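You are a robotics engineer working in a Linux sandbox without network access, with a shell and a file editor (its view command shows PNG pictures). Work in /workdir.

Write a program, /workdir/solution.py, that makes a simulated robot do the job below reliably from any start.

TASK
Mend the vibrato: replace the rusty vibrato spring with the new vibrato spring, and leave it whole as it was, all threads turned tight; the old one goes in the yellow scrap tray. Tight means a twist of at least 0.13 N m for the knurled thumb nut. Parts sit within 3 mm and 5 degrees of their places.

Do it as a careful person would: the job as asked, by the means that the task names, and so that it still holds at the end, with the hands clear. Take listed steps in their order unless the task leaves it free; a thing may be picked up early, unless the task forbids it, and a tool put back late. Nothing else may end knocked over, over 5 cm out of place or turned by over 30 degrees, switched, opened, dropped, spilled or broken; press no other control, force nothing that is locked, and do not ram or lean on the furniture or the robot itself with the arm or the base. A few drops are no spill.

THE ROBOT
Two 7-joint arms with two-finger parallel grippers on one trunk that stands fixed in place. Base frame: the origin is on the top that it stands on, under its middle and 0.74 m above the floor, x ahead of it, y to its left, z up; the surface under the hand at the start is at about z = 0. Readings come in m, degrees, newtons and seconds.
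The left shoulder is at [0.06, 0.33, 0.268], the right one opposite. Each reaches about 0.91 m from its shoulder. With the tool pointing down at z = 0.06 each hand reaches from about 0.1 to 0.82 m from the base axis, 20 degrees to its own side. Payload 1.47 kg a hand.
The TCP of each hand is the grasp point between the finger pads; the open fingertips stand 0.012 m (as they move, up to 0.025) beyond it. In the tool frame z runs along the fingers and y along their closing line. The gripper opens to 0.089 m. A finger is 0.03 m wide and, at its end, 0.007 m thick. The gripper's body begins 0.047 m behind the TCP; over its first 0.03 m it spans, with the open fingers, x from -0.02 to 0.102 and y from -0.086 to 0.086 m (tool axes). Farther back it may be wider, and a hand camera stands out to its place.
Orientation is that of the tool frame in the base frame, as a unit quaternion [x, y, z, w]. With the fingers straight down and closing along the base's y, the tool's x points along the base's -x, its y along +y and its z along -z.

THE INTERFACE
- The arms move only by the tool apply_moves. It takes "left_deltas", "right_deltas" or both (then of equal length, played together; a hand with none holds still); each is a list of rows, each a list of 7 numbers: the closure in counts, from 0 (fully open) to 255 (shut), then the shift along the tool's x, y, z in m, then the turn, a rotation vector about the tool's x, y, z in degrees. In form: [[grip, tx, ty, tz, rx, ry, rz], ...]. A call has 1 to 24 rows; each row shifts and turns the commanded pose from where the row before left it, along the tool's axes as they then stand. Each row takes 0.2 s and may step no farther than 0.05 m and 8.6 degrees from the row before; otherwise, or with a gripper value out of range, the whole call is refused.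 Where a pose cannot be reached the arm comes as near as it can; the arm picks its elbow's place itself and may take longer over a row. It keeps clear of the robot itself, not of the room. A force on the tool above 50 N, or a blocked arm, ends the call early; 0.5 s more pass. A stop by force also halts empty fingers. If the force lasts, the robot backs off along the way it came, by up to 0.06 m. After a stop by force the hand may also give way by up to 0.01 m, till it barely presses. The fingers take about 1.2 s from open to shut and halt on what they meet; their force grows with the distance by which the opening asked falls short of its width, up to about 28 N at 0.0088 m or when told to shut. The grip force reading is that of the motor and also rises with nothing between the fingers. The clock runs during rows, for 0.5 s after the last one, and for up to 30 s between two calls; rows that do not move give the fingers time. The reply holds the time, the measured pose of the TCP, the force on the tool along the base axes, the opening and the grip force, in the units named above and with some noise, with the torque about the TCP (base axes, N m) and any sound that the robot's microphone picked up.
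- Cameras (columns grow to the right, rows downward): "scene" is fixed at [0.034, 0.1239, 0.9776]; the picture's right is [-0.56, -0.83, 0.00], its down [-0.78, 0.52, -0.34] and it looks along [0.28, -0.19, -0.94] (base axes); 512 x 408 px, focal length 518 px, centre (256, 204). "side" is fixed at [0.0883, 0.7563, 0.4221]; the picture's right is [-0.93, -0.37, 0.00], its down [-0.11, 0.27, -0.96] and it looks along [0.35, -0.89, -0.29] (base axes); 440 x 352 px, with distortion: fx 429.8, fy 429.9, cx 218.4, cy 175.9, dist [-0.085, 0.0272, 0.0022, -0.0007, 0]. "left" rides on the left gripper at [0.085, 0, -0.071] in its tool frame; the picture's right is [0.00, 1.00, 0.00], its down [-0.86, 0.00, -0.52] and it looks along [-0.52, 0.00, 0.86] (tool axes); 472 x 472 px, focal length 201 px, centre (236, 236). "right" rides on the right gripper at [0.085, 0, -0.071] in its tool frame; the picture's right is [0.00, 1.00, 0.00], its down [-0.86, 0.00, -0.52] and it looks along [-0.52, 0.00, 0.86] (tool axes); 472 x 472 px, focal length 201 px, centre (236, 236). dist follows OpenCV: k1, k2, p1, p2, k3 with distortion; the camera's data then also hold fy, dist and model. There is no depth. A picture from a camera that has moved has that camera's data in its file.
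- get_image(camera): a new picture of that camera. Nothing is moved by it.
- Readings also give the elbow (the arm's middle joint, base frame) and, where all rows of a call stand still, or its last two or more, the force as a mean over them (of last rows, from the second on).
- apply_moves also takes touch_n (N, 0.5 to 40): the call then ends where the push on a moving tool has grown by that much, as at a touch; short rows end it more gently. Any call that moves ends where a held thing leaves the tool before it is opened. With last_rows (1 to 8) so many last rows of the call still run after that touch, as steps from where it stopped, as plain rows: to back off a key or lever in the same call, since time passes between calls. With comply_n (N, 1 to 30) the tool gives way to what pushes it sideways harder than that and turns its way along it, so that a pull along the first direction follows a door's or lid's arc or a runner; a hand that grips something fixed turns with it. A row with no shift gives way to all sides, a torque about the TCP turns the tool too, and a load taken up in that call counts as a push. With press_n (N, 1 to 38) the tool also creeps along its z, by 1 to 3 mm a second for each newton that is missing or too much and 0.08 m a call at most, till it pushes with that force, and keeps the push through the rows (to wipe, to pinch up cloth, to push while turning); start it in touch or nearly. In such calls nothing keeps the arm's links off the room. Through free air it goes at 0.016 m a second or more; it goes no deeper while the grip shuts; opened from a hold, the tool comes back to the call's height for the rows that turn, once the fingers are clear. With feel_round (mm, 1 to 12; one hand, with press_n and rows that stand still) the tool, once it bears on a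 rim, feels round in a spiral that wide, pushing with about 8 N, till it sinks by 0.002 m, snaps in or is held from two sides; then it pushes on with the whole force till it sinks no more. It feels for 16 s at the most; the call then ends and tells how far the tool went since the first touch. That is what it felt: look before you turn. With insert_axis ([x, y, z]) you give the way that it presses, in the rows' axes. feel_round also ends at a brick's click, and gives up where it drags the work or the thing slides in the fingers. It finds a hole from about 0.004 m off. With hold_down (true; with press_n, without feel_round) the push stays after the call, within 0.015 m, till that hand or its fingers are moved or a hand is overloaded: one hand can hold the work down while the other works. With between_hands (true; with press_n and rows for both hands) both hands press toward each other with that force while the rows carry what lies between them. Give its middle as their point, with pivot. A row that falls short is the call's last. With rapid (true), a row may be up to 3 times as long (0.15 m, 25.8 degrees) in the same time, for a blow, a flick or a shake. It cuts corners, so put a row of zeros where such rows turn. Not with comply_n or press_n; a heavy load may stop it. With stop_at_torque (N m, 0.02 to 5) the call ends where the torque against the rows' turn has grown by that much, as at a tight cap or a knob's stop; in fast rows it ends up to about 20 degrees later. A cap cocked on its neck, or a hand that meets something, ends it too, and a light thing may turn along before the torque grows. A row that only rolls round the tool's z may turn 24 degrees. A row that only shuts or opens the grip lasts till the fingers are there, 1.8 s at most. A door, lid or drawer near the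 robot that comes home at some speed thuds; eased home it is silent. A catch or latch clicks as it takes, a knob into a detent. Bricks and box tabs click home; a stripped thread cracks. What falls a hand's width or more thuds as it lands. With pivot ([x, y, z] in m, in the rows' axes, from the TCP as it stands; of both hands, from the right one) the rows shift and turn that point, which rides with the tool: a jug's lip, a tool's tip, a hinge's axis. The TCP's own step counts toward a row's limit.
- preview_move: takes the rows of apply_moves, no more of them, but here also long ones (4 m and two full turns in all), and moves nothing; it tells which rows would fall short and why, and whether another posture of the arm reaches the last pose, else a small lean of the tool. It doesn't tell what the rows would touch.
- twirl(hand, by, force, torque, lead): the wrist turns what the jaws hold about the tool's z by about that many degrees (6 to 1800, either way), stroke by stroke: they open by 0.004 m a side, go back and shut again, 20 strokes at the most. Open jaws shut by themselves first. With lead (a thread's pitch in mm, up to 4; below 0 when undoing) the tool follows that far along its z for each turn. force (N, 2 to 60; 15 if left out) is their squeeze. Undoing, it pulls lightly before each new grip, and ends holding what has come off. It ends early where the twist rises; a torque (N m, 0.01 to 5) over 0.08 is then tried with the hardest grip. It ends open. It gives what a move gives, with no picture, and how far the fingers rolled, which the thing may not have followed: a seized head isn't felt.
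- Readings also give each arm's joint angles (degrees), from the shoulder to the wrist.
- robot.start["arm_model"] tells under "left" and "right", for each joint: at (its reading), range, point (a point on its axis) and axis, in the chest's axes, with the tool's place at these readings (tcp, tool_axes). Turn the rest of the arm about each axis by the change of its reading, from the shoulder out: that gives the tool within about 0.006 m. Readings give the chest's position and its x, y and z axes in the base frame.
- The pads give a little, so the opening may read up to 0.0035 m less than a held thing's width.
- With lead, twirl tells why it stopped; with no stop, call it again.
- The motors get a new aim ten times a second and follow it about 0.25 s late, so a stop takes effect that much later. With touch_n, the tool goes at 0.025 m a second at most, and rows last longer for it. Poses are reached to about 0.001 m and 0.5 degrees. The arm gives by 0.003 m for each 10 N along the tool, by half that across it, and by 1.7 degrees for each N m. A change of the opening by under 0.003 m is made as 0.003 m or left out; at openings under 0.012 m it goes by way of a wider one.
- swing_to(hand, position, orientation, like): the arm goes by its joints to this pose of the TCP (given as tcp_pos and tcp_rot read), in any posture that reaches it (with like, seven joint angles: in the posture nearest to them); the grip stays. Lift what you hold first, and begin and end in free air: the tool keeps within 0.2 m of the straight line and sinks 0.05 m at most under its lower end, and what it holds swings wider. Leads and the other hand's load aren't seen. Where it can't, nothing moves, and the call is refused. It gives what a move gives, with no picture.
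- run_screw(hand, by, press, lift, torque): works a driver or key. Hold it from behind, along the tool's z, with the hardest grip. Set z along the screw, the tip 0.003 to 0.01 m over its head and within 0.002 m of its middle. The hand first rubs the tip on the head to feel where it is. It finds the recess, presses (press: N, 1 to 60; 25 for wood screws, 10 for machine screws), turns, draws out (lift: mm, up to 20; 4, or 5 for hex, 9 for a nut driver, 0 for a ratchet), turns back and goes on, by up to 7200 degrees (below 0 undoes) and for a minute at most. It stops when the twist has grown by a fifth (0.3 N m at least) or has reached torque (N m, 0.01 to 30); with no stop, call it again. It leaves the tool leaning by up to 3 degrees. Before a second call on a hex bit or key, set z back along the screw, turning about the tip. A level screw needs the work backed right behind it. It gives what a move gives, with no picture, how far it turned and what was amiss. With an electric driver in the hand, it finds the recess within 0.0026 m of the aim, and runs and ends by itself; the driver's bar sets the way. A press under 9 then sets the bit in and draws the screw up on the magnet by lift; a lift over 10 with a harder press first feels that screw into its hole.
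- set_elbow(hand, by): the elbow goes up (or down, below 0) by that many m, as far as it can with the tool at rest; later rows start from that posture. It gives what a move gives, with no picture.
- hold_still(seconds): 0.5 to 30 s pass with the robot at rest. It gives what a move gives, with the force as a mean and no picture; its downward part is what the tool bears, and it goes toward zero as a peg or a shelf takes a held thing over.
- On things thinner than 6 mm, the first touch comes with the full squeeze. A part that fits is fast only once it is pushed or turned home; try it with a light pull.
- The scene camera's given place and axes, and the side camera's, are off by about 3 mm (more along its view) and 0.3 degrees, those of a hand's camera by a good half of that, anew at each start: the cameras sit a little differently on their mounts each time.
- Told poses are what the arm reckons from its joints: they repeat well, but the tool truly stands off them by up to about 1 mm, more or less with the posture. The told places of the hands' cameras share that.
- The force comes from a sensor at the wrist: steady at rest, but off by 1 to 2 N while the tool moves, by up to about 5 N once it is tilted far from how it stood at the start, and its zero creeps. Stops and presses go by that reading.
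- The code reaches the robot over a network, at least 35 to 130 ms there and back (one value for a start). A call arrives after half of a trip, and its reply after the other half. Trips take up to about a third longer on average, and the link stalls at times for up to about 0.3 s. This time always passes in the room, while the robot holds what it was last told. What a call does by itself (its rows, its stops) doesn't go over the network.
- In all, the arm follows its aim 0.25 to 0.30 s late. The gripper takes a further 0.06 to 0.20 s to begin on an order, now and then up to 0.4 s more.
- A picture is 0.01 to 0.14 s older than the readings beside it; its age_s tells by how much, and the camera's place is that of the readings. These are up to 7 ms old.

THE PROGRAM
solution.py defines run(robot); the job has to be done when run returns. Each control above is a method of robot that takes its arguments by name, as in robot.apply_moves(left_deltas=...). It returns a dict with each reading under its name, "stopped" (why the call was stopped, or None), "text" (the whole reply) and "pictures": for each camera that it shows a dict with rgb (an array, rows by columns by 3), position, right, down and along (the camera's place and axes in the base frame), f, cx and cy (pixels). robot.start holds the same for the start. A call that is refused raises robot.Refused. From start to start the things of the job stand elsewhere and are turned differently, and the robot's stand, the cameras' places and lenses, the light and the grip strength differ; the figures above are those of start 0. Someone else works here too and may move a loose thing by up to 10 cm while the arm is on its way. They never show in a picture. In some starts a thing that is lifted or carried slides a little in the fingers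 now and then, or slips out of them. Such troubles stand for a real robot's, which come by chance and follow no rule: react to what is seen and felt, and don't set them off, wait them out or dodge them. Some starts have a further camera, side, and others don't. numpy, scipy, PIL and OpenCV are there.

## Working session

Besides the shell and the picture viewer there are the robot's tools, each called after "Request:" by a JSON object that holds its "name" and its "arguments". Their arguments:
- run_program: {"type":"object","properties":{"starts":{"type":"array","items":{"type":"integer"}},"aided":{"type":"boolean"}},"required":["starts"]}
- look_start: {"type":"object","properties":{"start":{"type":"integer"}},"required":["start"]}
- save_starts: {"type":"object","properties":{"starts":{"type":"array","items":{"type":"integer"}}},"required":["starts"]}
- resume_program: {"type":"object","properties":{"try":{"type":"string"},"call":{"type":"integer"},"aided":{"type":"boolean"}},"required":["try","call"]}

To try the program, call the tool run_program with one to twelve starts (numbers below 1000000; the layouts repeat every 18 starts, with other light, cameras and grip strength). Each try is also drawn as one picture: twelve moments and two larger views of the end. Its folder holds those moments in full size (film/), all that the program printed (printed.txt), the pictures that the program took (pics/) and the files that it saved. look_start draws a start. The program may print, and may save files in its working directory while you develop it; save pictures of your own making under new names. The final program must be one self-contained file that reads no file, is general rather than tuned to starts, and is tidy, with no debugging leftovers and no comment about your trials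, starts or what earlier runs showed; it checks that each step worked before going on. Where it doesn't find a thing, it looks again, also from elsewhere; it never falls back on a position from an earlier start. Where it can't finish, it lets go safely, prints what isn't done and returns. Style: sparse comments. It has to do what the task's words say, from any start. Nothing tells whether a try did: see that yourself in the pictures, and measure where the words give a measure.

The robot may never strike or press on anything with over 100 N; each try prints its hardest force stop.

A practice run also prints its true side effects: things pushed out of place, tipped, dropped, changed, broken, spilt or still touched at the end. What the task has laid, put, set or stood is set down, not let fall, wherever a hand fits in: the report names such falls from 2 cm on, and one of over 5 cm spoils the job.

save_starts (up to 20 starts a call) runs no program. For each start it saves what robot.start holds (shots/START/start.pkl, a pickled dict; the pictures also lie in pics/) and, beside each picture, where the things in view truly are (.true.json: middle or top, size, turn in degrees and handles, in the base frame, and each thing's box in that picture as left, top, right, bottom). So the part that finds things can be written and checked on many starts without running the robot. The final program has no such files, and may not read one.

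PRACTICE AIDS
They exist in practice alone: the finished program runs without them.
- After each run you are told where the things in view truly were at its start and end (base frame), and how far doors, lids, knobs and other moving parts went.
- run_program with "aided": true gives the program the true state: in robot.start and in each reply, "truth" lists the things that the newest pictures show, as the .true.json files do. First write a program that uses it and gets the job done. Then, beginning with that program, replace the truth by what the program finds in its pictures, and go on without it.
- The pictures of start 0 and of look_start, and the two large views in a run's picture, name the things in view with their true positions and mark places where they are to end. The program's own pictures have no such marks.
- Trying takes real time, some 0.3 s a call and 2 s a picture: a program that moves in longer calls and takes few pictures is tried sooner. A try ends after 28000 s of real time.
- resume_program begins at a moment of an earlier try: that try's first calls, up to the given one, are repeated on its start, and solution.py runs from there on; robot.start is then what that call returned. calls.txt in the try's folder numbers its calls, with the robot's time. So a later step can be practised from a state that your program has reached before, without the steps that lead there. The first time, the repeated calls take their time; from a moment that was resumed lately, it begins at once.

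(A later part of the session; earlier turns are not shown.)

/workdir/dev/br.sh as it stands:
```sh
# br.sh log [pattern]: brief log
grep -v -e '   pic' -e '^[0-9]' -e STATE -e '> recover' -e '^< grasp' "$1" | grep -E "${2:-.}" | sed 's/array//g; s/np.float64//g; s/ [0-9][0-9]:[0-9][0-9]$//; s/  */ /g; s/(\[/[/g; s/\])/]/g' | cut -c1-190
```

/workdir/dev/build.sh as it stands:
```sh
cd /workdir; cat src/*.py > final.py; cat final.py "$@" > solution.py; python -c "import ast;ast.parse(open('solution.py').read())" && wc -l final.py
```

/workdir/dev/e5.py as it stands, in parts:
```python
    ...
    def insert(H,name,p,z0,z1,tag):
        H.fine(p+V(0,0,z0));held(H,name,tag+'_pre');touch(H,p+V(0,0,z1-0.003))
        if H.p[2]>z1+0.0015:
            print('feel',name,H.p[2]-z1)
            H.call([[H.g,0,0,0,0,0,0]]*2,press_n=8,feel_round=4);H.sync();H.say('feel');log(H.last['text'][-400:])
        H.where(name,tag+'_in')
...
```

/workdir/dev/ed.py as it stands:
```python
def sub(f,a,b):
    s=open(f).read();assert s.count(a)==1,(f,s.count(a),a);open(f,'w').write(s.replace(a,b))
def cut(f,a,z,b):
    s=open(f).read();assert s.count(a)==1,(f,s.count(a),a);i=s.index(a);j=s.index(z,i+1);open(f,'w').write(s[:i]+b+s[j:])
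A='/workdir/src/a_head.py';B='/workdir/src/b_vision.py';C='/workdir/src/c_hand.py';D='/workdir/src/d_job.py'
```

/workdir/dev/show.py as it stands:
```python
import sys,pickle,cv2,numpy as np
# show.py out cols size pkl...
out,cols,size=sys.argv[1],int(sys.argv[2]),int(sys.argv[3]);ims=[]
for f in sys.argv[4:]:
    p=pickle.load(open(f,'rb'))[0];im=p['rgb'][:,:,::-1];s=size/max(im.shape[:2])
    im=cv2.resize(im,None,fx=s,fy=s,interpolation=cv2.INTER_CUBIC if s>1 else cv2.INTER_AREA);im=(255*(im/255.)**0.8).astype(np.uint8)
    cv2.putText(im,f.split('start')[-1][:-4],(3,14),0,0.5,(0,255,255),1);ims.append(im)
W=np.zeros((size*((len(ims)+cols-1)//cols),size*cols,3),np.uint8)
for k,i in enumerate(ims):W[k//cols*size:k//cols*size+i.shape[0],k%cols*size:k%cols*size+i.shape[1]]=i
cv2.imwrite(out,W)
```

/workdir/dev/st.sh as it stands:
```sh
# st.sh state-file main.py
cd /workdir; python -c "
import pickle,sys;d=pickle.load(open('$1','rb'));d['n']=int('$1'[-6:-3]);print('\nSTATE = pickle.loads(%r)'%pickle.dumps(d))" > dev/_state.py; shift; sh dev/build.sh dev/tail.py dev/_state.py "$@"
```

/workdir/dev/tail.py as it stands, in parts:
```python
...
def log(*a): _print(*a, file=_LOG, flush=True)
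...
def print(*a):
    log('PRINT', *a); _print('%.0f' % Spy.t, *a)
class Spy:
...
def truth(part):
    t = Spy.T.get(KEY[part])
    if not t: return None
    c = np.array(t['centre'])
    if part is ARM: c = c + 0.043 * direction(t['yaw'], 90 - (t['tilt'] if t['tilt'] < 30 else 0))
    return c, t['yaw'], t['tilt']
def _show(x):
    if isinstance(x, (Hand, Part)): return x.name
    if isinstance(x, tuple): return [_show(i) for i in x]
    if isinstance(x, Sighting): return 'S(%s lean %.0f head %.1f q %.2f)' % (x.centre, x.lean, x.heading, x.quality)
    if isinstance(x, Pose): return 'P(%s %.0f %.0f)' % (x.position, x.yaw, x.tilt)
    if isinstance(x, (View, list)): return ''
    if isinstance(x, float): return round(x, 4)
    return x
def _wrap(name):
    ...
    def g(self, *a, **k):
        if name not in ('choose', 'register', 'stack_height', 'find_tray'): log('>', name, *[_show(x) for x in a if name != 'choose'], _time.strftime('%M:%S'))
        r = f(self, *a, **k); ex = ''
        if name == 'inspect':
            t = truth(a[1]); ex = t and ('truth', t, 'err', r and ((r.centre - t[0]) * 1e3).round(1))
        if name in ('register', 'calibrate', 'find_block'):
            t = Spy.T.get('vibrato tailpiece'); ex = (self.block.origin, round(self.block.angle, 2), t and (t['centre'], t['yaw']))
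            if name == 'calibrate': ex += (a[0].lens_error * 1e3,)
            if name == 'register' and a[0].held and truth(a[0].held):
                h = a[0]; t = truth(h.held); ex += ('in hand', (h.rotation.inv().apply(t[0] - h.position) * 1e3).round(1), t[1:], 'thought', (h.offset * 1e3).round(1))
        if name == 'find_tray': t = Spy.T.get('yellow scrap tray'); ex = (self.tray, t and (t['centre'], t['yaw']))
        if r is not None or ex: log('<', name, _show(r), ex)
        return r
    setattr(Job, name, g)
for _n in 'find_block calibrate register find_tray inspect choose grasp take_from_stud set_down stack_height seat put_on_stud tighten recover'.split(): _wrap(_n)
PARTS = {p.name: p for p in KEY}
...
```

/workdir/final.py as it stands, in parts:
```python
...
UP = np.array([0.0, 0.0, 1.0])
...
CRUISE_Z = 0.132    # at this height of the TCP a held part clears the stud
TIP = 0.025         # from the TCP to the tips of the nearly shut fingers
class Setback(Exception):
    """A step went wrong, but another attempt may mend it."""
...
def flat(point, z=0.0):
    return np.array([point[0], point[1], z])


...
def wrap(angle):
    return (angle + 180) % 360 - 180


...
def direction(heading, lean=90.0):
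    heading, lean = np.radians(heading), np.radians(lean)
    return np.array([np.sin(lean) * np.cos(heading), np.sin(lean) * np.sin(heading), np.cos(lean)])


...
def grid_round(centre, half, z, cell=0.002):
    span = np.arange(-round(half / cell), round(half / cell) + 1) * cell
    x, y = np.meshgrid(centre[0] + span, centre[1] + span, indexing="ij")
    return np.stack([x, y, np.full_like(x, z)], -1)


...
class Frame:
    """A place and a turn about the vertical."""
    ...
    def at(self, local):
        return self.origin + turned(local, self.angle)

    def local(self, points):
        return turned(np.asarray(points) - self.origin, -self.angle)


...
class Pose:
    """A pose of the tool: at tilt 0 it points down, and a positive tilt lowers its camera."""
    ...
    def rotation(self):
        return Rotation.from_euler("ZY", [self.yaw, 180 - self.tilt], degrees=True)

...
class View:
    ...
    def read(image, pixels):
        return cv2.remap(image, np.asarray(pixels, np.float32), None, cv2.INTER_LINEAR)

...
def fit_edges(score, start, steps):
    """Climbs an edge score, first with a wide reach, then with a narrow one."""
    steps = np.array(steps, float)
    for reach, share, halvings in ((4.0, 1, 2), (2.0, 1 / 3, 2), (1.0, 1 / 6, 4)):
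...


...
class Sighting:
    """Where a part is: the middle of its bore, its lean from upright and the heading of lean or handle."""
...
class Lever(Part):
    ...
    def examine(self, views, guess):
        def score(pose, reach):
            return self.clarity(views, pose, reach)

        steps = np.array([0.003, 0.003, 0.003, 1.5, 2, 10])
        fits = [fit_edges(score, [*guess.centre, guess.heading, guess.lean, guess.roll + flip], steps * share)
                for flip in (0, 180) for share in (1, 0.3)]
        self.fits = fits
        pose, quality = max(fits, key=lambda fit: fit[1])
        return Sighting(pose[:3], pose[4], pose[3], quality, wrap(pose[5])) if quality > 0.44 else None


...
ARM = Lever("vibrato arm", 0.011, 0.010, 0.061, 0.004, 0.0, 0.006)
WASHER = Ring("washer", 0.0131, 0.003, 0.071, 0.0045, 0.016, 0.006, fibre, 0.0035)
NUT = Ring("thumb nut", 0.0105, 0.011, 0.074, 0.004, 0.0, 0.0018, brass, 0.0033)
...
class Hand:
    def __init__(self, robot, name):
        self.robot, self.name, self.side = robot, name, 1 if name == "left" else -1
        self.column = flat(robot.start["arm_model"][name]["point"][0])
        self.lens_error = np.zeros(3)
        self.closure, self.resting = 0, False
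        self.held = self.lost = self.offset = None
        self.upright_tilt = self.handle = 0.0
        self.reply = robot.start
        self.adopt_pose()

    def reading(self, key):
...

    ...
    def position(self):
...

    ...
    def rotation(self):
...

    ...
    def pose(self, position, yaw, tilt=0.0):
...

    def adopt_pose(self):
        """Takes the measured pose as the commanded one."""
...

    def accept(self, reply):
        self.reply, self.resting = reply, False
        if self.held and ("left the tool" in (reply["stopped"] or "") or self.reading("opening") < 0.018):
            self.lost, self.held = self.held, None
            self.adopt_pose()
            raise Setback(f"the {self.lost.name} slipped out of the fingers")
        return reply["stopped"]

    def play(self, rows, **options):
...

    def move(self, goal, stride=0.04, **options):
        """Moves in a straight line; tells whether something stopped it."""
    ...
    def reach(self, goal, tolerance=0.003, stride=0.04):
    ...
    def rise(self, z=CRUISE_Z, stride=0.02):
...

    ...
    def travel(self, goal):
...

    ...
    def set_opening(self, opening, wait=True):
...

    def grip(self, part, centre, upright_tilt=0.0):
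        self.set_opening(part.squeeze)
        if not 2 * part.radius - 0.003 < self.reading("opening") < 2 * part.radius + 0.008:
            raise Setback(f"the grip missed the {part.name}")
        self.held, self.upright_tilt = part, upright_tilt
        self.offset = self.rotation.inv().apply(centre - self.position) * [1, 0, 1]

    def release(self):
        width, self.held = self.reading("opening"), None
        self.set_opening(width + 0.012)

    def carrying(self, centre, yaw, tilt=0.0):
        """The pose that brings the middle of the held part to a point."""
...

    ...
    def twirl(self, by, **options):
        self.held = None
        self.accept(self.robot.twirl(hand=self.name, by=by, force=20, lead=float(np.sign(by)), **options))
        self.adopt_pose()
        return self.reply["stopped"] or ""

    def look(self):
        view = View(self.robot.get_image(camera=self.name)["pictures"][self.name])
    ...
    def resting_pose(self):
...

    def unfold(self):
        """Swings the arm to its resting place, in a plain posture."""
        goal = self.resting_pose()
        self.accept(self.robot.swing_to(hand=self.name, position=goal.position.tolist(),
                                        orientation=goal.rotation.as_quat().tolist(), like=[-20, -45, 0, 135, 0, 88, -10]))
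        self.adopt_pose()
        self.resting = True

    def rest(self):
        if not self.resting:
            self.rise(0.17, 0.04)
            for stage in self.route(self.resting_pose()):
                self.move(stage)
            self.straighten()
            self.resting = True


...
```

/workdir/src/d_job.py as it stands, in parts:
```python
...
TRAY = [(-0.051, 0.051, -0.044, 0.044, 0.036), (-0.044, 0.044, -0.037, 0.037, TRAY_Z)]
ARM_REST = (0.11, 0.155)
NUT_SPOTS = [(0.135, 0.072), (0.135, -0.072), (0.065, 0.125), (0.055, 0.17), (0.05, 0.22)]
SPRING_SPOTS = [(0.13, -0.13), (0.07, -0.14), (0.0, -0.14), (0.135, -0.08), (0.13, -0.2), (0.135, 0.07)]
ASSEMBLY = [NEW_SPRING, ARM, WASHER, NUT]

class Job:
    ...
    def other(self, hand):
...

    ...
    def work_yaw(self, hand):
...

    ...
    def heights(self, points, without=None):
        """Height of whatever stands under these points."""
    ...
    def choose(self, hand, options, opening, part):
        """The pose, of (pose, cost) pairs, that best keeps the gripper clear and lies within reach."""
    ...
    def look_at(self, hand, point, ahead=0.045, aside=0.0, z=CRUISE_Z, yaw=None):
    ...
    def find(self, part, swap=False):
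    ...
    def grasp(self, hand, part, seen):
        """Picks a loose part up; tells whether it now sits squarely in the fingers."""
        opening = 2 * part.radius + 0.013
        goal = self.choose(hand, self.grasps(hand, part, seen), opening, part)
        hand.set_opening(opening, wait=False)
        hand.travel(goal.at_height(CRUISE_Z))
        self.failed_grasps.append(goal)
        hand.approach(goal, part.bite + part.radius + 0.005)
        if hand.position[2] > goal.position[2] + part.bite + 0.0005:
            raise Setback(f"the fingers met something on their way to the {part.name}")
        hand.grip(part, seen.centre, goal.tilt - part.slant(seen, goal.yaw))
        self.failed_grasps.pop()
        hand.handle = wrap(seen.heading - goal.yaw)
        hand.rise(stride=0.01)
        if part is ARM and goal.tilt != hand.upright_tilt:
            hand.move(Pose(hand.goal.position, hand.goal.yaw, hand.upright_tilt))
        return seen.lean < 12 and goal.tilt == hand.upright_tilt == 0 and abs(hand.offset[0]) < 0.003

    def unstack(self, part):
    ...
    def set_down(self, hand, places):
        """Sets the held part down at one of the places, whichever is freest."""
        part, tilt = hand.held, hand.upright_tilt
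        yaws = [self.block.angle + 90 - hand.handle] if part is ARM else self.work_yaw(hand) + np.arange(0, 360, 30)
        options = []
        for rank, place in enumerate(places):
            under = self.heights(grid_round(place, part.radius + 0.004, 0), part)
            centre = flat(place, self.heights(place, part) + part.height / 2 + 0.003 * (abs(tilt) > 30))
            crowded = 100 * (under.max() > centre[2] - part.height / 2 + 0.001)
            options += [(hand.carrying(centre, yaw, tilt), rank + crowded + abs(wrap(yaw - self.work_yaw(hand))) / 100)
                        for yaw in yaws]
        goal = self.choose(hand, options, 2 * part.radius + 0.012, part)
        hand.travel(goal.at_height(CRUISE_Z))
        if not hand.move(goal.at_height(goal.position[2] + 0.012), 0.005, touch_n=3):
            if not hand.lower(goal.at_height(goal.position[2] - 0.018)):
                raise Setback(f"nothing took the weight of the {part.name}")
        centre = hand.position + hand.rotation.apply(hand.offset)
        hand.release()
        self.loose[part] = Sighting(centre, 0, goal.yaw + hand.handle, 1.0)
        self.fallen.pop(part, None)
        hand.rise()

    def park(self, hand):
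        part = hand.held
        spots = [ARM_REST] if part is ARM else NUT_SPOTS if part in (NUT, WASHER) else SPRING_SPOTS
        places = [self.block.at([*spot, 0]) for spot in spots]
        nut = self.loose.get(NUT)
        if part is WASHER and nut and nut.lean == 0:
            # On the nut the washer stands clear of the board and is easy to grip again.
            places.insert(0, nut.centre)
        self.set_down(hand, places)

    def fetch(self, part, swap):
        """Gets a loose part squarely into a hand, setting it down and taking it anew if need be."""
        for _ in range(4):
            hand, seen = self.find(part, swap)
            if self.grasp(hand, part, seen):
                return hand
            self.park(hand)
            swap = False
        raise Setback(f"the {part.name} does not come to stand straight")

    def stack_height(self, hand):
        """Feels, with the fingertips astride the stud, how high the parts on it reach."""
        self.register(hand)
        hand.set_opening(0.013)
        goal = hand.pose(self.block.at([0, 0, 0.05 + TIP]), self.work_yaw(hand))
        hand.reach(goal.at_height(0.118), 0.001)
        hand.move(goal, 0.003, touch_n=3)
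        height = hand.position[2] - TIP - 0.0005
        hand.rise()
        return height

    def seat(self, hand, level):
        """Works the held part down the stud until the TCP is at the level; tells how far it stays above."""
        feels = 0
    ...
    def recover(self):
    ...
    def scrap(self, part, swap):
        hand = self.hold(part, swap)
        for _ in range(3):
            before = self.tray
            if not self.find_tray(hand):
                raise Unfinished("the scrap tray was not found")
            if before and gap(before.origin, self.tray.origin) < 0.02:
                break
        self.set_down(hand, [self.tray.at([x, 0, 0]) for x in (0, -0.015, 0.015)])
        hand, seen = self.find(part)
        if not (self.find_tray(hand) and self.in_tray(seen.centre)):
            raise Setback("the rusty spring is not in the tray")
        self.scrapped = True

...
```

View /workdir/runs/022_start2/film.png

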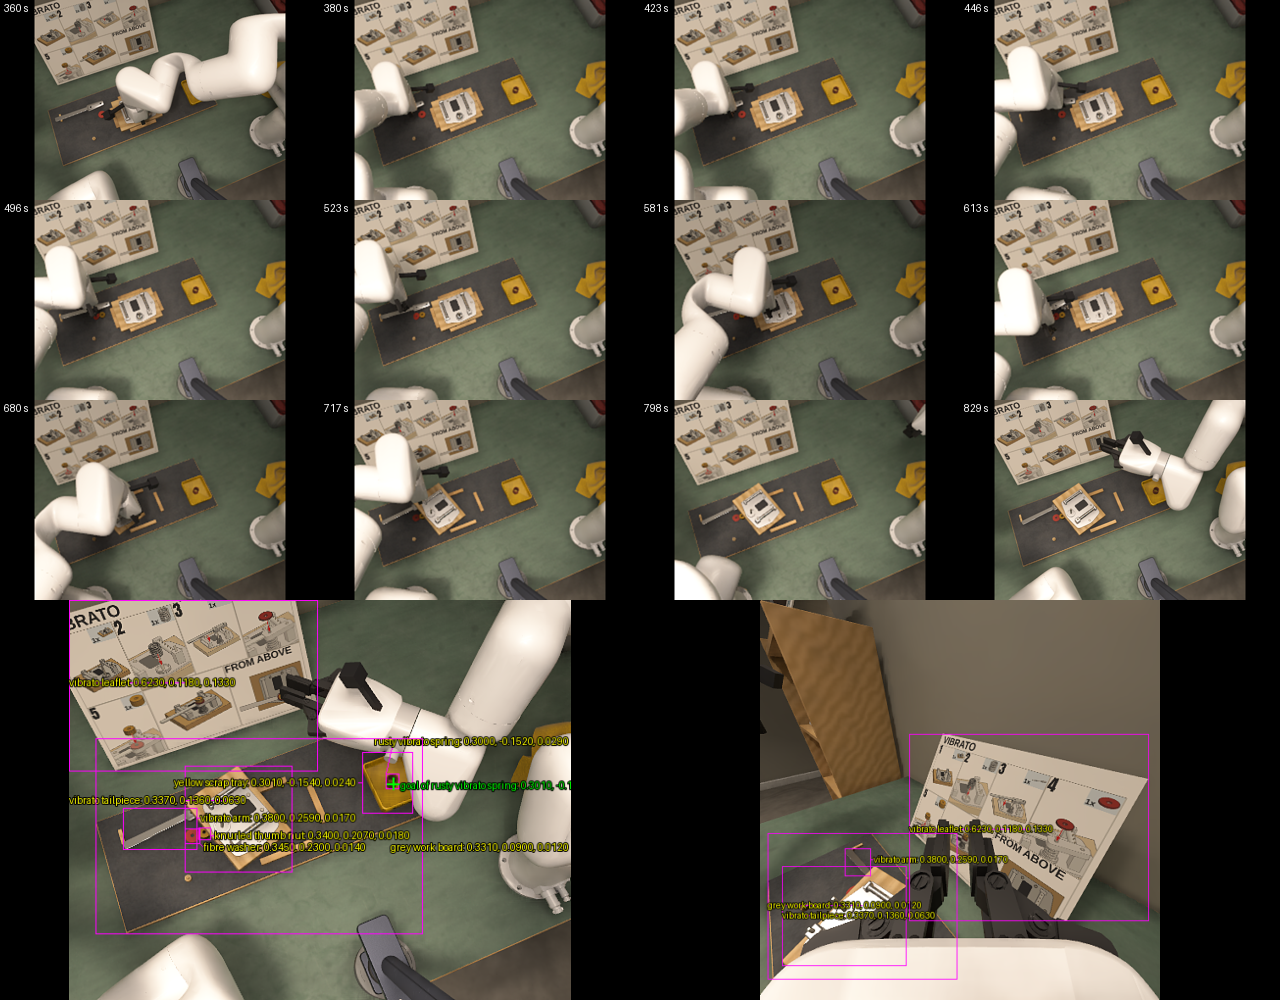

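```bash
cd /workdir && cat > /tmp/e.py <<'E'
exec(open('dev/ed.py').read())
cut(C,"    def unfold(self):","    def rest(self):",'''    def swing(self, goal, posture):
        self.accept(self.robot.swing_to(hand=self.name, position=goal.position.tolist(),
                                        orientation=goal.rotation.as_quat().tolist(), like=posture))
        self.adopt_pose()

    def unfold(self):
        """Swings the arm to its resting place, in a plain posture."""
        self.swing(self.resting_pose(), [-20, -45, 0, 135, 0, 88, -10])
        self.resting = True

''')
sub(C,'''self.reading("opening") < 0.018):''','''self.reading("opening") < self.width - 0.004):''')
sub(C,"        self.upright_tilt = self.handle = 0.0\n","        self.width = self.upright_tilt = self.handle = self.roll = 0.0\n")
cut(C,"    def grip(self, part","    def release(self)",'''    def grip(self, part, centre, upright_tilt=0.0):
        self.set_opening(part.squeeze)
        self.width = self.reading("opening")
        if not (0.007 if part is ARM else 2 * part.radius - 0.003) < self.width < 2 * part.radius + 0.008:
            raise Setback(f"the grip missed the {part.name}")
        self.held, self.upright_tilt, self.roll = part, upright_tilt, 0.0
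        self.offset = self.rotation.inv().apply(centre - self.position) * [1, 0, 1]

''')
sub(C,'''        width, self.held = self.reading("opening"), None
        self.set_opening(width + 0.012)
''','''        self.held = None
        self.set_opening(self.reading("opening") + 0.012)

    def shift(self, vector, stride=0.01):
        self.reach(Pose(self.goal.position + vector, self.goal.yaw, self.goal.tilt), stride=stride)
''')
sub(D,"ARM_REST = (0.11, 0.155)\n","ARM_SPOTS = [(0.11, 0.155, 90), (0.11, 0.22, 180)]\n")
sub(D,"ASSEMBLY = [","MEETING = np.array([0.35, 0.0, 0.33])   # where the hands pass the arm to each other\nASSEMBLY = [")
sub(D,'''        if part is ARM:
            point, yaw = point + 0.02 * direction(lead.heading), yaw + wrap(2 * (lead.heading - yaw)) / 2
        for ahead, aside in ((0.045, -0.04), (0.045, 0.04), (-0.005, 0.055), (-0.005, -0.055)):
''','''        looks = [(0.045, -0.04), (0.045, 0.04), (-0.005, 0.055), (-0.005, -0.055)]
        if part is ARM:
            point, yaw = point + 0.02 * direction(lead.heading), yaw + wrap(2 * (lead.heading - yaw)) / 2
            looks = [(0.06, -0.1), (0.06, 0.1), (0.045, 0.04), (0.045, -0.15)]
        for ahead, aside in looks:
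''')
sub(D,'''        hand.handle = wrap(seen.heading - goal.yaw)
''','''        hand.handle, hand.roll = wrap(seen.heading - goal.yaw), seen.roll
''')
sub(D,'''        return seen.lean < 12 and goal.tilt == hand.upright_tilt == 0 and abs(hand.offset[0]) < 0.003
''','''        level = seen.lean < 12 and abs(wrap(2 * seen.roll)) < 50
        return level and goal.tilt == hand.upright_tilt == 0 and abs(hand.offset[0]) < 0.003
''')
cut(D,'''        part, tilt = hand.held, hand.upright_tilt
''','''        goal = self.choose(hand, options''','''        part, tilt, options = hand.held, hand.upright_tilt, []
        for rank, place in enumerate(places):
            yaws = [place.angle - hand.handle] if part is ARM else self.work_yaw(hand) + np.arange(0, 360, 30)
            under = self.heights(grid_round(place.origin, part.radius + 0.004, 0), part)
            centre = flat(place.origin, self.heights(place.origin, part) + part.height / 2 + 0.003 * (abs(tilt) > 30))
            crowded = 100 * (under.max() > centre[2] - part.height / 2 + 0.001)
            options += [(hand.carrying(centre, yaw, tilt), rank + crowded + abs(wrap(yaw - self.work_yaw(hand))) / 100)
                        for yaw in yaws]
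''')
sub(D,'''        self.loose[part] = Sighting(centre, 0, goal.yaw + hand.handle, 1.0)
        self.fallen.pop(part, None)
        hand.rise()
''','''        self.loose[part] = Sighting(centre, 0, goal.yaw + hand.handle, 1.0)
        self.fallen.pop(part, None)
        if hand.width < 0.015:
            self.topple(hand, self.loose[part])
        hand.rise()

    def topple(self, hand, seen):
        """Tips the arm, which stands on its edge between the fingers, onto its underside."""
        away = direction(seen.heading + np.copysign(90, hand.roll))
        hand.shift(0.007 * UP)
        hand.set_opening(0.04)
        hand.shift(0.014 * away)
        hand.shift(0.014 * away + 0.004 * UP, 0.003)
        seen.centre = seen.centre + 0.016 * away - 0.006 * UP

    def turn_over(self, giver):
        """Passes the arm to the other hand, which takes it by the tail from the opposite side."""
        taker, posture = self.other(giver), [50, -14, -35, 150, 99, 74, -146]
        tail = MEETING + 0.038 * UP * np.cos(np.radians(giver.handle))
        giver.rise(MEETING[2], 0.03)
        giver.swing(giver.carrying(MEETING, 90 * giver.side, -90), posture)
        taker.set_opening(0.045, wait=False)
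        taker.swing(taker.pose(tail + [0, (TIP - ARM.bite + 0.05) * taker.side, 0], 90 * taker.side, -90), posture)
        try:
            taker.shift([0, -0.05 * taker.side, 0], 0.005)
            taker.grip(ARM, MEETING)
            taker.handle = giver.handle
            giver.release()
        finally:
            for hand in sorted(self.hands, key=lambda hand: hand.held is not None):
                if hand.held:
                    hand.move(hand.pose(hand.position, 90 * hand.side))
                else:
                    hand.shift([0, 0.06 * hand.side, 0])
                    hand.rest()
        return taker
''')
cut(D,"        spots = [ARM_REST] if part is ARM","    def fetch(self",'''        spots = ARM_SPOTS if part is ARM else NUT_SPOTS if part in (NUT, WASHER) else SPRING_SPOTS
        places = [Frame(self.block.at([x, y, 0]), self.block.angle + sum(heading)) for x, y, *heading in spots]
        nut = self.loose.get(NUT)
        if part is WASHER and nut and nut.lean == 0:
            # On the nut the washer stands clear of the board and is easy to grip again.
            places.insert(0, Frame(nut.centre, 0))
        self.set_down(hand, places)

''')
cut(D,"        for _ in range(4):\n            hand, seen = self.find(part, swap)","            swap = False",'''        for _ in range(5):
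            hand, seen = self.find(part, swap)
            if self.grasp(hand, part, seen):
                if abs(seen.roll) < 90:
                    return hand
                hand = self.turn_over(hand)
            self.park(hand)
''')
sub(D,"[self.tray.at([x, 0, 0]) for x in (0, -0.015, 0.015)]","[Frame(self.tray.at([x, 0, 0]), 0) for x in (0, -0.015, 0.015)]")
sub('dev/tail.py',"'S(%s lean %.0f head %.1f q %.2f)' % (x.centre, x.lean, x.heading, x.quality)","'S(%s lean %.0f head %.1f q %.2f%s)' % (x.centre, x.lean, x.heading, x.quality, ' roll %.0f' % x.roll if x.roll else '')")
sub('dev/tail.py',"tighten recover'","tighten recover turn_over topple'")
sub('dev/tail.py',"            t = truth(a[1]); ex =","            if a[1] is ARM and r: log('   fits', [round(q, 3) for p, q in ARM.fits])\n            t = truth(a[1]); ex =")
E
python /tmp/e.py
cat > dev/m1.py <<'E'
def main(job):
    rng = np.random.default_rng(SEED)
    job.loose[ARM] = Sighting(job.block.at([0.11, 0.155, 0.012]), 0, 90)
    for k in range(N):
        hand = None; n0 = Spy.n
        for attempt in range(4):
            try:
                hand = job.fetch(ARM, attempt == 2); break
            except (Setback, job.robot.Refused) as e:
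                print('  ', e); job.recover()
        t = truth(ARM); print(k, 'got' if hand else 'FAILED', n0, Spy.n, t and t[1:])
        if not hand: return
        f = rng.uniform(0, 1); p = job.block.at([0.11 * f + rng.uniform(-0.005, 0.005), 0.155 * f, CRUISE_Z])
        try:
            hand.travel(hand.pose(p, job.block.angle + 90 - hand.handle))
            hand.play([[hand.closure, 0, 0, 0, rng.uniform(-8, 8), 0, 0]] * 4); hand.adopt_pose()
            hand.held = None; hand.set_opening(0.045); hand.lost = ARM
            hand.move(hand.pose(p, job.block.angle + 90 - hand.handle))
        except Setback as e: print(e)
        job.recover(); job.look_at(hand, hand.position, 0.05, 0, 0.2); t = truth(ARM)
        print(Spy.n, 'dropped at %.2f' % f, t and (job.block.local(t[0]).round(3), t[1:]))
SEED = 3; N = 6
E
sh dev/st.sh runs/021_start41/state_064.st dev/m1.py
```

```text
1284 final.py
```

Request:
{"name": "resume_program", "arguments": {"try": "021_start41", "call": 64, "aided": true}}

```text
start 41: the program ran to its end; ended at 711 s after 241 calls; force stops 0; side effects: none; picture: runs/023_start41/film.png
truly, at the start (base frame, m): new vibrato spring middle [0.336, -0.076, 0.025], turned 45.0 degrees; vibrato arm middle [0.282, 0.123, 0.066], turned -90.0 degrees; fibre washer middle [0.282, 0.08, 0.072], turned -90.0 degrees; knurled thumb nut middle [0.282, 0.08, 0.079], turned -90.0 degrees; rusty vibrato spring middle [0.282, 0.08, 0.048], turned -90.0 degrees; scrap tray top [0.303, -0.155, 0.016], turned -90.0 degrees; yellow scrap tray middle [0.303, -0.155, 0.024], turned -90.0 degrees; vibrato leaflet middle [0.609, 0.093, 0.133], turned -86.0 degrees; vibrato tailpiece middle [0.318, 0.08, 0.048], turned -90.0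 degrees; grey work board middle [0.333, 0.09, 0.012], turned -90.0 degrees
truly, at the end (base frame, m): new vibrato spring middle [0.336, -0.076, 0.025], turned 45.0 degrees; vibrato arm middle [0.391, 0.28, 0.017], turned -90.0 degrees; fibre washer middle [0.474, 0.114, 0.002], turned -118.0 degrees; knurled thumb nut middle [0.415, 0.151, 0.018], turned 90.0 degrees; rusty vibrato spring middle [0.281, 0.081, 0.049], turned -90.0 degrees; scrap tray top [0.303, -0.155, 0.016], turned -90.0 degrees; grey work board middle [0.333, 0.09, 0.012], turned -90.0 degrees; vibrato tailpiece middle [0.317, 0.081, 0.048], turned -90.0 degrees; vibrato leaflet middle [0.609, 0.093, 0.133], turned -86.0 degrees; polishing cloth middle [0.196, -0.48, 0.018], its own corners [[0.13, -0.416, 0.001], [0.102, -0.496, 0.023], [0.252, -0.476, 0.001], [0.221, -0.374, 0.001]], 25% lying open; yellow scrap tray middle [0.303, -0.155, 0.024], turned -90.0 degrees; folded red t-shirt middle [0.172, -0.742, 0.029], turned -89.0 degrees; folded red t-shirt middle [0.179, -0.739, 0.009], turned -91.0 degrees
361    the grip missed the vibrato arm
381 0 got 64 113 (-84.0, 0)
388 119 dropped at 0.09 (array([0.032, 0.018, 0.055]), (-51.0, 8))
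418    the grip missed the vibrato arm
431    the fingers met something on their way to the vibrato arm
577    the vibrato arm does not come to stand straight
711    the vibrato arm does not come to stand straight
711 1 FAILED 119 305 (-90.0, 0)
```

```bash
cd /workdir && sh dev/br.sh runs/023_start41/log.txt '^<|fits|PRINT|turn_over|topple' | head -48 | cut -c1-175; grep -A22 -m1 '> turn_over' runs/023_start41/log.txt | cut -c1-170
```

```text
 fits [0.572, 0.57, 0.617, 0.617]
< inspect S[0.43 0.2134 0.0203] lean -3 head 99.6 q 0.62 roll 179) ('truth', ([0.4307, 0.2145, 0.02 ], -81.0, 178), 'err', [-0.7, -1.2, 0.3])
< choose P[0.43 0.2134 0.0413] 100 0) 
> turn_over left
< turn_over right 
< choose P[0.3903 0.1973 0.0383] -270 0) 
 fits [0.621, 0.621, 0.522, 0.462]
< inspect S[0.3893 0.2362 0.0173] lean 0 head -270.4 q 0.62 roll -1) ('truth', ([0.39 , 0.237, 0.017], -90.0, 0), 'err', [-0.7, -0.8, 0.3])
< choose P[0.3893 0.2362 0.0383] 90 0) 
PRINT the grip missed the vibrato arm
 fits [0.653, 0.654, 0.555, 0.477]
< inspect S[0.3421 0.2537 0.0173] lean 0 head 95.7 q 0.65 roll -1) ('truth', ([0.3425, 0.2552, 0.017 ], -84.0, 0), 'err', [-0.4, -1.5, 0.3])
< choose P[0.3421 0.2537 0.0383] 96 0) 
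PRINT 0 got 64 113 (-84.0, 0)
PRINT 119 dropped at 0.09 ([0.032, 0.018, 0.055], (-51.0, 8))
 fits [0.331, 0.328, 0.444, 0.325]
< inspect S[0.3114 0.0959 0.0448] lean -4 head 130.6 q 0.44 roll -160) ('truth', ([0.3128, 0.0979, 0.055 ], -51.0, 8), 'err', [ -1.3, -2. , -10.2])
< choose P[0.3283 0.0763 0.0707] 131 -10) 
PRINT the grip missed the vibrato arm
 fits [0.412, 0.408, 0.498, 0.362]
< inspect S[0.3164 0.1002 0.0453] lean -6 head 130.5 q 0.50 roll 15) ('truth', ([0.3169, 0.1009, 0.054 ], -49.0, 8), 'err', [-0.5, -0.7, -8.7])
< choose P[0.3179 0.0985 0.0661] 130 6) 
PRINT the fingers met something on their way to the vibrato arm
 fits [0.508, 0.481, 0.384, 0.374]
< inspect S[0.3183 0.1022 0.0448] lean -5 head 130.8 q 0.51 roll 4) ('truth', ([0.3169, 0.1009, 0.054 ], -49.0, 8), 'err', [ 1.3, 1.3, -9.2])
< choose P[0.3355 0.0822 0.0702] -49 9) 
< choose P[0.3903 0.2108 0.044 ] -90 14) 
 fits [0.62, 0.62, 0.517, 0.455]
< inspect S[0.3898 0.2339 0.0172] lean 0 head -269.4 q 0.62 roll -1) ('truth', ([0.3898, 0.235 , 0.017 ], -89.0, 0), 'err', [ 0.1, -1.1, 0.2])
< choose P[0.3899 0.2269 0.0382] 91 0) 
< choose P[0.3902 0.2286 0.0383] 90 0) 
 fits [0.621, 0.621, 0.516, 0.516]
< inspect S[0.39 0.2358 0.0172] lean 0 head 89.7 q 0.62 roll -1) ('truth', ([0.39 , 0.237, 0.017], -90.0, 0), 'err', [ 0. , -1.2, 0.2])
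< choose P[0.3901 0.2428 0.0382] 90 0) 
< choose P[0.3902 0.2419 0.0382] 90 0) 
 fits [0.625, 0.626, 0.523, 0.523]
< inspect S[0.3901 0.2348 0.0173] lean 0 head 89.8 q 0.63 roll -2) ('truth', ([0.39 , 0.236, 0.017], -90.0, 0), 'err', [ 0.1, -1.2, 0.3])
< choose P[0.39 0.2278 0.0383] 90 0) 
< choose P[0.3902 0.2282 0.0375] 90 0) 
 fits [0.616, 0.616, 0.517, 0.459]
< inspect S[0.39 0.235 0.0174] lean 0 head 89.6 q 0.62 roll -2) ('truth', ([0.39 , 0.237, 0.017], -90.0, 0), 'err', [ 0. , -2. , 0.4])
< choose P[0.39 0.228 0.0384] 90 0) 
< choose P[0.3902 0.2288 0.0387] 90 0) 
PRINT the vibrato arm does not come to stand straight
 fits [0.627, 0.627, 0.528, 0.528]
< inspect S[0.3905 0.2357 0.0174] lean 0 head 89.7 q 0.63 roll -2) ('truth', ([0.391, 0.237, 0.017], -90.0, 0), 'err', [-0.5, -1.3, 0.4])
< choose P[0.3905 0.2427 0.0384] 90 0) 
< choose P[0.3902 0.2428 0.0382] 90 0) 
> turn_over left 12:43
77    l 305.3 apply 7  [0.4292, 0.2138, 0.3303] Fz -0.5 op 0.022 J [8, -17, 7, 118, 2, 79, -64]  
78    l 307.9 swing 0  [0.3496, 0.0217, 0.33] Fz -1.9 op 0.022 J [43, -24, -25, 154, 96, 68, -135]  
79    r 313.4 swing 0  [0.3498, -0.0708, 0.3679] Fz 2.3 op 0.0888 J [30, -31, -23, 154, 86, 74, -125]  
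80    r 316.2 apply 10  [0.3498, -0.0211, 0.3681] Fz 2.3 op 0.0452 J [35, -28, -17, 152, 95, 69, -128]  
81    r 317.6 apply 1  [0.3498, -0.0213, 0.3679] Fz 2.3 op 0.022 J [35, -28, -17, 152, 95, 69, -128]  
82    l 318.8 apply 1  [0.3498, 0.0217, 0.3302] Fz -1.4 op 0.0336 J [43, -24, -25, 154, 96, 68, -135]  
83    l 320.6 apply 6  [0.3494, 0.0813, 0.3298] Fz -1.6 op 0.0336 J [36, -28, -31, 156, 84, 74, -132]  
84    l 324.8 apply 18  [0.3013, 0.4507, 0.2991] Fz -0.4 op 0.0336 J [-26, -41, 0, 140, 0, 81, -56]  
85    r 327.6 apply 11  [0.3505, -0.0206, 0.3681] Fz -0.5 op 0.022 J [20, -11, 23, 104, 4, 85, -47]  
< turn_over right 
> set_down right  13:44
< choose P([0.3903 0.1973 0.0383] -270 0) 
87    r 332.9 apply 22  [0.3901, 0.1979, 0.1321] Fz -0.7 op 0.022 J [47, 35, 14, 84, -9, 61, 153]  
88    r 336.9 apply 17 {'touch_n': 3} [0.3902, 0.1973, 0.0502] Fz -0.5 op 0.022 J [47, 42, 12, 87, -11, 51, 154]  
89    r 339.2 apply 15 {'touch_n': 3.0} [0.3899, 0.1978, 0.0376] Fz -0.1 op 0.022 J [46, 43, 14, 88, -12, 49, 155] stopped in row 9 (right hand): TOUCH; the commanded pos
90    r 340.5 apply 1  [0.3898, 0.1979, 0.0375] Fz -0.7 op 0.0336 J [46, 43, 14, 88, -13, 50, 155]  
91    r 342.1 apply 5  [0.3894, 0.1973, 0.1322] Fz -0.9 op 0.0336 J [46, 35, 15, 84, -10, 61, 153]  
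92    r 342.9 apply 1  [0.3899, 0.1981, 0.1696] Fz -1.1 op 0.0336 J [46, 33, 15, 81, -9, 66, 153]  
93    r 347.1 apply 17  [0.2996, -0.45, 0.2998] Fz -0.6 op 0.0336 J [23, -53, -32, 138, -25, 90, -26]  
> inspect left vibrato arm S([0.3899 0.2358 0.0165] lean 0 head -269.9 q 1.00) 14:19
94    l 349.3 apply 8  [0.2901, 0.3153, 0.1314] Fz -0.5 op 0.0888 J [0, -44, 4, 170, 3, 54, -89]  
95    pic 095_left
```

```bash
cd /workdir && grep -A60 'PRINT 119' runs/023_start41/log.txt | grep -E 'pic|op 0.0[0-3]' | cut -c1-190 | head -30; cd runs/023_start41; python ../../dev/show.py ../../v.png 3 472 $(ls *.pkl | awk -F_ '$1>=119' | head -6)
```

```text
121    pic 121_left
123    pic 123_left
125    pic 125_left
127    l 410.5 apply 4  [0.328, 0.077, 0.1318] Fz 0.2 op 0.0348 J [9, -20, 35, 154, 22, 34, -23]  
128    l 413.7 apply 9 {'touch_n': 3} [0.3284, 0.0768, 0.0905] Fz 0.1 op 0.0348 J [7, -12, 38, 156, 20, 24, -21]  
129    l 416.4 apply 10 {'touch_n': 3.0} [0.3287, 0.0759, 0.0739] Fz 0.8 op 0.0352 J [5, -8, 40, 157, 17, 20, -18] stopped in row 10 (left hand): TOUCH; the commanded pose now lies on the ro
133    pic 133_left
135    pic 135_left
137    l 426.1 apply 4  [0.3176, 0.0996, 0.1313] Fz -0.2 op 0.0348 J [7, -13, 34, 144, 8, 52, -14]  
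138    l 428.7 apply 10 {'touch_n': 3} [0.3181, 0.0992, 0.0865] Fz -0.1 op 0.0348 J [6, -6, 36, 147, 4, 43, -10]  
139    l 430.8 apply 11 {'touch_n': 3.0} [0.3184, 0.0988, 0.0772] Fz -0.2 op 0.0348 J [6, -4, 36, 147, 2, 41, -9] stopped in row 8 (left hand): TOUCH; the commanded pose now lies on the row'
140    l 432.8 apply 3  [0.3182, 0.0984, 0.1327] Fz 0.0 op 0.0348 J [7, -13, 34, 144, 8, 53, -14]  
141    l 433.6 apply 1  [0.3176, 0.0984, 0.1702] Fz -0.3 op 0.0348 J [8, -17, 32, 141, 9, 60, -15]  
142    l 436.4 apply 10  [0.2996, 0.4505, 0.3005] Fz -0.1 op 0.0348 J [-11, -43, -10, 140, -7, 82, -48]  
144    pic 144_right
146    pic 146_right
148    r 445.2 apply 3  [0.3365, 0.0826, 0.1315] Fz -0.6 op 0.0348 J [76, 14, -18, 116, -4, 53, -68]  
149    r 447.6 apply 9 {'touch_n': 3} [0.3359, 0.0822, 0.0895] Fz -0.9 op 0.0348 J [75, 18, -17, 118, -4, 47, -68]  
150    r 451.1 apply 10 {'touch_n': 3.0} [0.3354, 0.082, 0.0696] Fz -0.7 op 0.0348 J [74, 20, -16, 119, -4, 44, -68]  
151    r 452.5 apply 1  [0.3355, 0.0819, 0.0696] Fz -0.8 op 0.0224 J [74, 20, -16, 119, -4, 44, -68]  
152    r 454.5 apply 7  [0.3358, 0.0815, 0.1311] Fz -1.2 op 0.0224 J [74, 14, -16, 116, -5, 53, -68]  
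153    r 455.5 apply 1  [0.3357, 0.0818, 0.1318] Fz -1.4 op 0.0224 J [76, 15, -16, 115, -10, 55, -63]  
155    r 457.1 apply 5  [0.3897, 0.2101, 0.1314] Fz -1.6 op 0.0224 J [70, 51, -18, 56, 6, 85, -33]  
156    r 461.0 apply 16 {'touch_n': 3} [0.3897, 0.211, 0.0562] Fz -1.4 op 0.0224 J [70, 55, -16, 62, 6, 75, -33]  
157    r 463.2 apply 16 {'touch_n': 3.0} [0.3903, 0.2112, 0.0453] Fz -0.9 op 0.0224 J [71, 56, -18, 62, 8, 74, -34] stopped in row 8 (right hand): TOUCH; the commanded pose now lies on the r
158    r 464.4 apply 1  [0.3903, 0.2112, 0.0453] Fz -1.3 op 0.034 J [71, 56, -18, 62, 8, 74, -34]  
159    r 466.0 apply 5  [0.3892, 0.2116, 0.1318] Fz -1.3 op 0.034 J [70, 51, -18, 56, 6, 85, -33]  
160    r 466.9 apply 1  [0.3903, 0.2111, 0.169] Fz -1.7 op 0.034 J [69, 51, -18, 50, 6, 91, -34]  
161    r 471.7 apply 17  [0.2998, -0.4493, 0.3015] Fz -0.8 op 0.034 J [38, -61, -38, 137, -33, 97, -16]  
```

View /workdir/v.png

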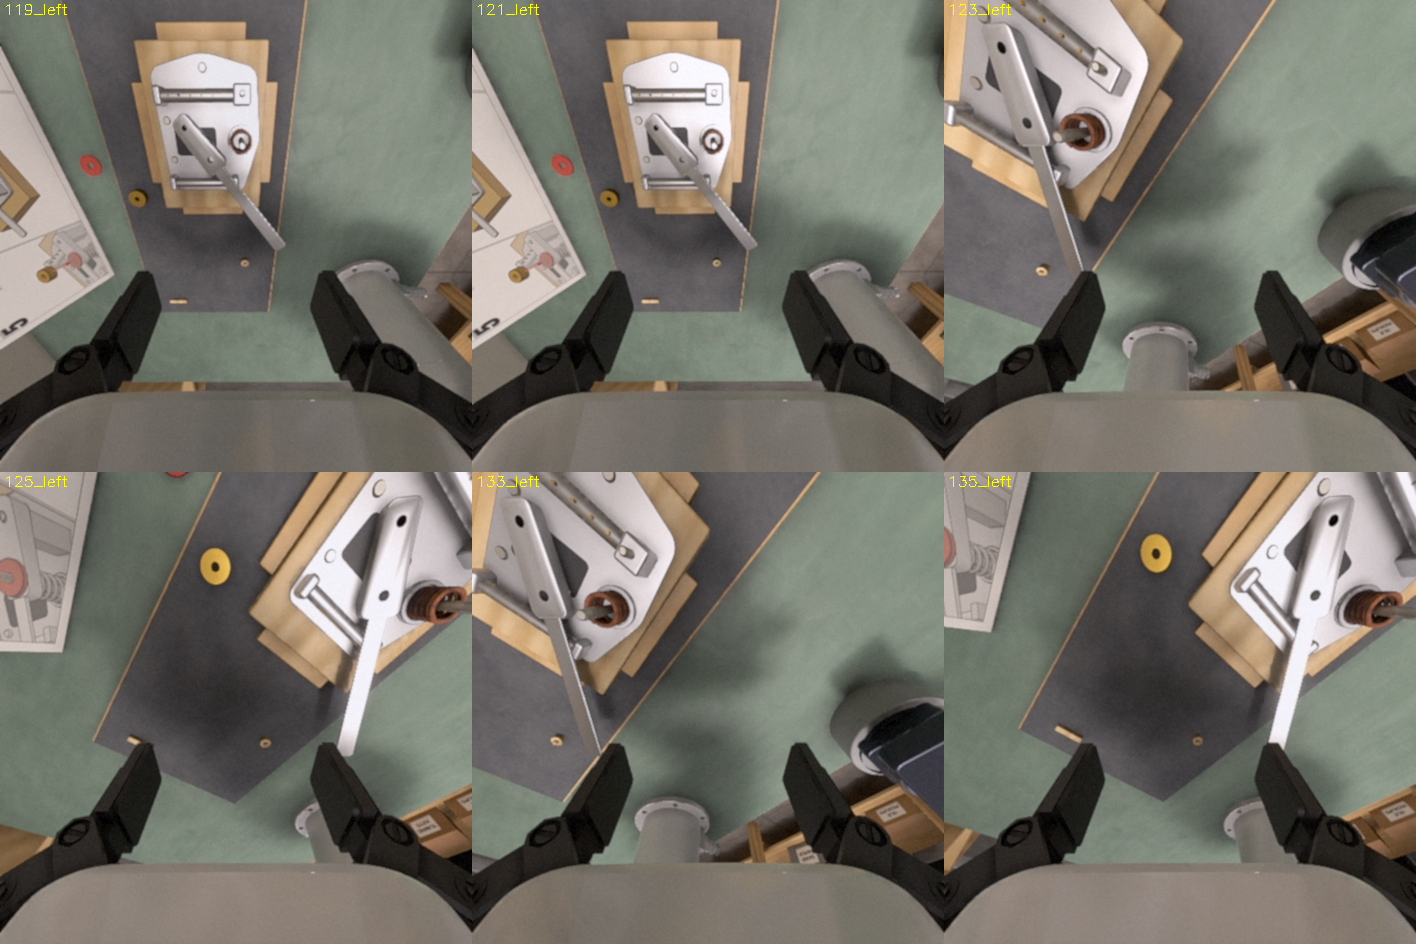

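```bash
cd /workdir && grep -E '^130 ' runs/023_start41/log.txt | cut -c1-120; sh dev/br.sh runs/021_start41/log.txt | grep -A4 'inspect left washer' | cut -c1-170; cat > /tmp/e.py <<'E'
exec(open('dev/ed.py').read())
sub(D,"        self.failed_grasps.pop()\n","        self.failed_grasps.clear()\n")
cut(B,"        steps = np.array([0.003, 0.003, 0.003, 1.5, 2, 10])","        return Sighting(pose[:3], pose[4], pose[3], quality, wrap",'''        def refine(start):
            steps = np.array([0.003, 0.003, 0.003, 1.5, 3, 12])
            return max((fit_edges(score, start, steps * share) for share in (1, 0.3)), key=lambda fit: fit[1])

        pose, quality = refine([*guess.centre, guess.heading, guess.lean, guess.roll])
        self.fits = [(pose, quality)]
        for _ in range(2):
            self.fits.append(refine(pose + [0, 0, 0, 0, 0, 180]))
            pose, quality = max((pose, quality), self.fits[-1], key=lambda fit: fit[1])
''')
E
python /tmp/e.py; sed -i 's/SEED = 3; N = 6/SEED = 4; N = 10/' dev/m1.py; sh dev/st.sh runs/021_start41/state_064.st dev/m1.py
```

```text
130    l 418.0 apply 1  [0.3287, 0.0759, 0.0742] Fz 1.4 op 0.0 J [5, -8, 40, 157, 17, 20, -18]  
> inspect left washer S[0.4162 0.152 0.0246] lean 0 head 90.1 q 1.00)
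< inspect None ('truth', ([0.474, 0.114, 0.002], -118.0, 180), 'err', None)
> inspect left washer S[0.4702 0.114 0.02 ] lean 0 head 0.0 q 0.00)
< inspect S[0.4739 0.1128 0.0015] lean 0 head 0.0 q 0.80) ('truth', ([0.474, 0.114, 0.002], -118.0, 180), 'err', [-0.1, -1.2, -0.5])
> grasp left washer S[0.4739 0.1128 0.0015] lean 0 head 0.0 q 0.80)
< choose P[0.4739 0.1128 0.022 ] 0 0) 
> put_on_stud left
1288 final.py
```

Request:
{"name": "resume_program", "arguments": {"try": "021_start41", "call": 64, "aided": true}}

```text
start 41: the program ran to its end; ended at 418 s after 77 calls; force stops 0; side effects: none; picture: runs/024_start41/film.png
truly, at the start (base frame, m): new vibrato spring middle [0.336, -0.076, 0.025], turned 45.0 degrees; vibrato arm middle [0.282, 0.123, 0.066], turned -90.0 degrees; fibre washer middle [0.282, 0.08, 0.072], turned -90.0 degrees; knurled thumb nut middle [0.282, 0.08, 0.079], turned -90.0 degrees; rusty vibrato spring middle [0.282, 0.08, 0.048], turned -90.0 degrees; scrap tray top [0.303, -0.155, 0.016], turned -90.0 degrees; yellow scrap tray middle [0.303, -0.155, 0.024], turned -90.0 degrees; vibrato leaflet middle [0.609, 0.093, 0.133], turned -86.0 degrees; vibrato tailpiece middle [0.318, 0.08, 0.048], turned -90.0 degrees; grey work board middle [0.333, 0.09, 0.012], turned -90.0 degrees
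truly, at the end (base frame, m): new vibrato spring middle [0.336, -0.076, 0.025], turned 45.0 degrees; vibrato arm middle [0.486, 0.264, 0.005], turned -95.0 degrees; fibre washer middle [0.474, 0.114, 0.002], turned -118.0 degrees; knurled thumb nut middle [0.415, 0.151, 0.018], turned 90.0 degrees; rusty vibrato spring middle [0.281, 0.081, 0.049], turned -90.0 degrees; scrap tray top [0.303, -0.155, 0.016], turned -90.0 degrees; vibrato leaflet middle [0.609, 0.093, 0.133], turned -86.0 degrees; grey work board middle [0.333, 0.09, 0.012], turned -90.0 degrees; vibrato tailpiece middle [0.317, 0.081, 0.048], turned -90.0 degrees; polishing cloth middle [0.196, -0.48, 0.018], its own corners [[0.13, -0.416, 0.001], [0.102, -0.496, 0.023], [0.252, -0.476, 0.001], [0.221, -0.374, 0.001]], 25% lying open; yellow scrap tray middle [0.303, -0.155, 0.024], turned -90.0 degrees; folded red t-shirt middle [0.172, -0.742, 0.029], turned -89.0 degrees; folded red t-shirt middle [0.179, -0.739, 0.009], turned -91.0 degrees
363    the grip missed the vibrato arm
383 0 got 64 113 (-84.0, 0)
389 119 dropped at 0.94 (array([0.202, 0.141, 0.005]), (-95.0, 0))
393    the left hand has no way to get at the vibrato arm
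396    the left hand has no way to get at the vibrato arm
406    the right hand has no way to get at the vibrato arm
418    the left hand has no way to get at the vibrato arm
418 1 FAILED 119 141 (-95.0, 0)
```

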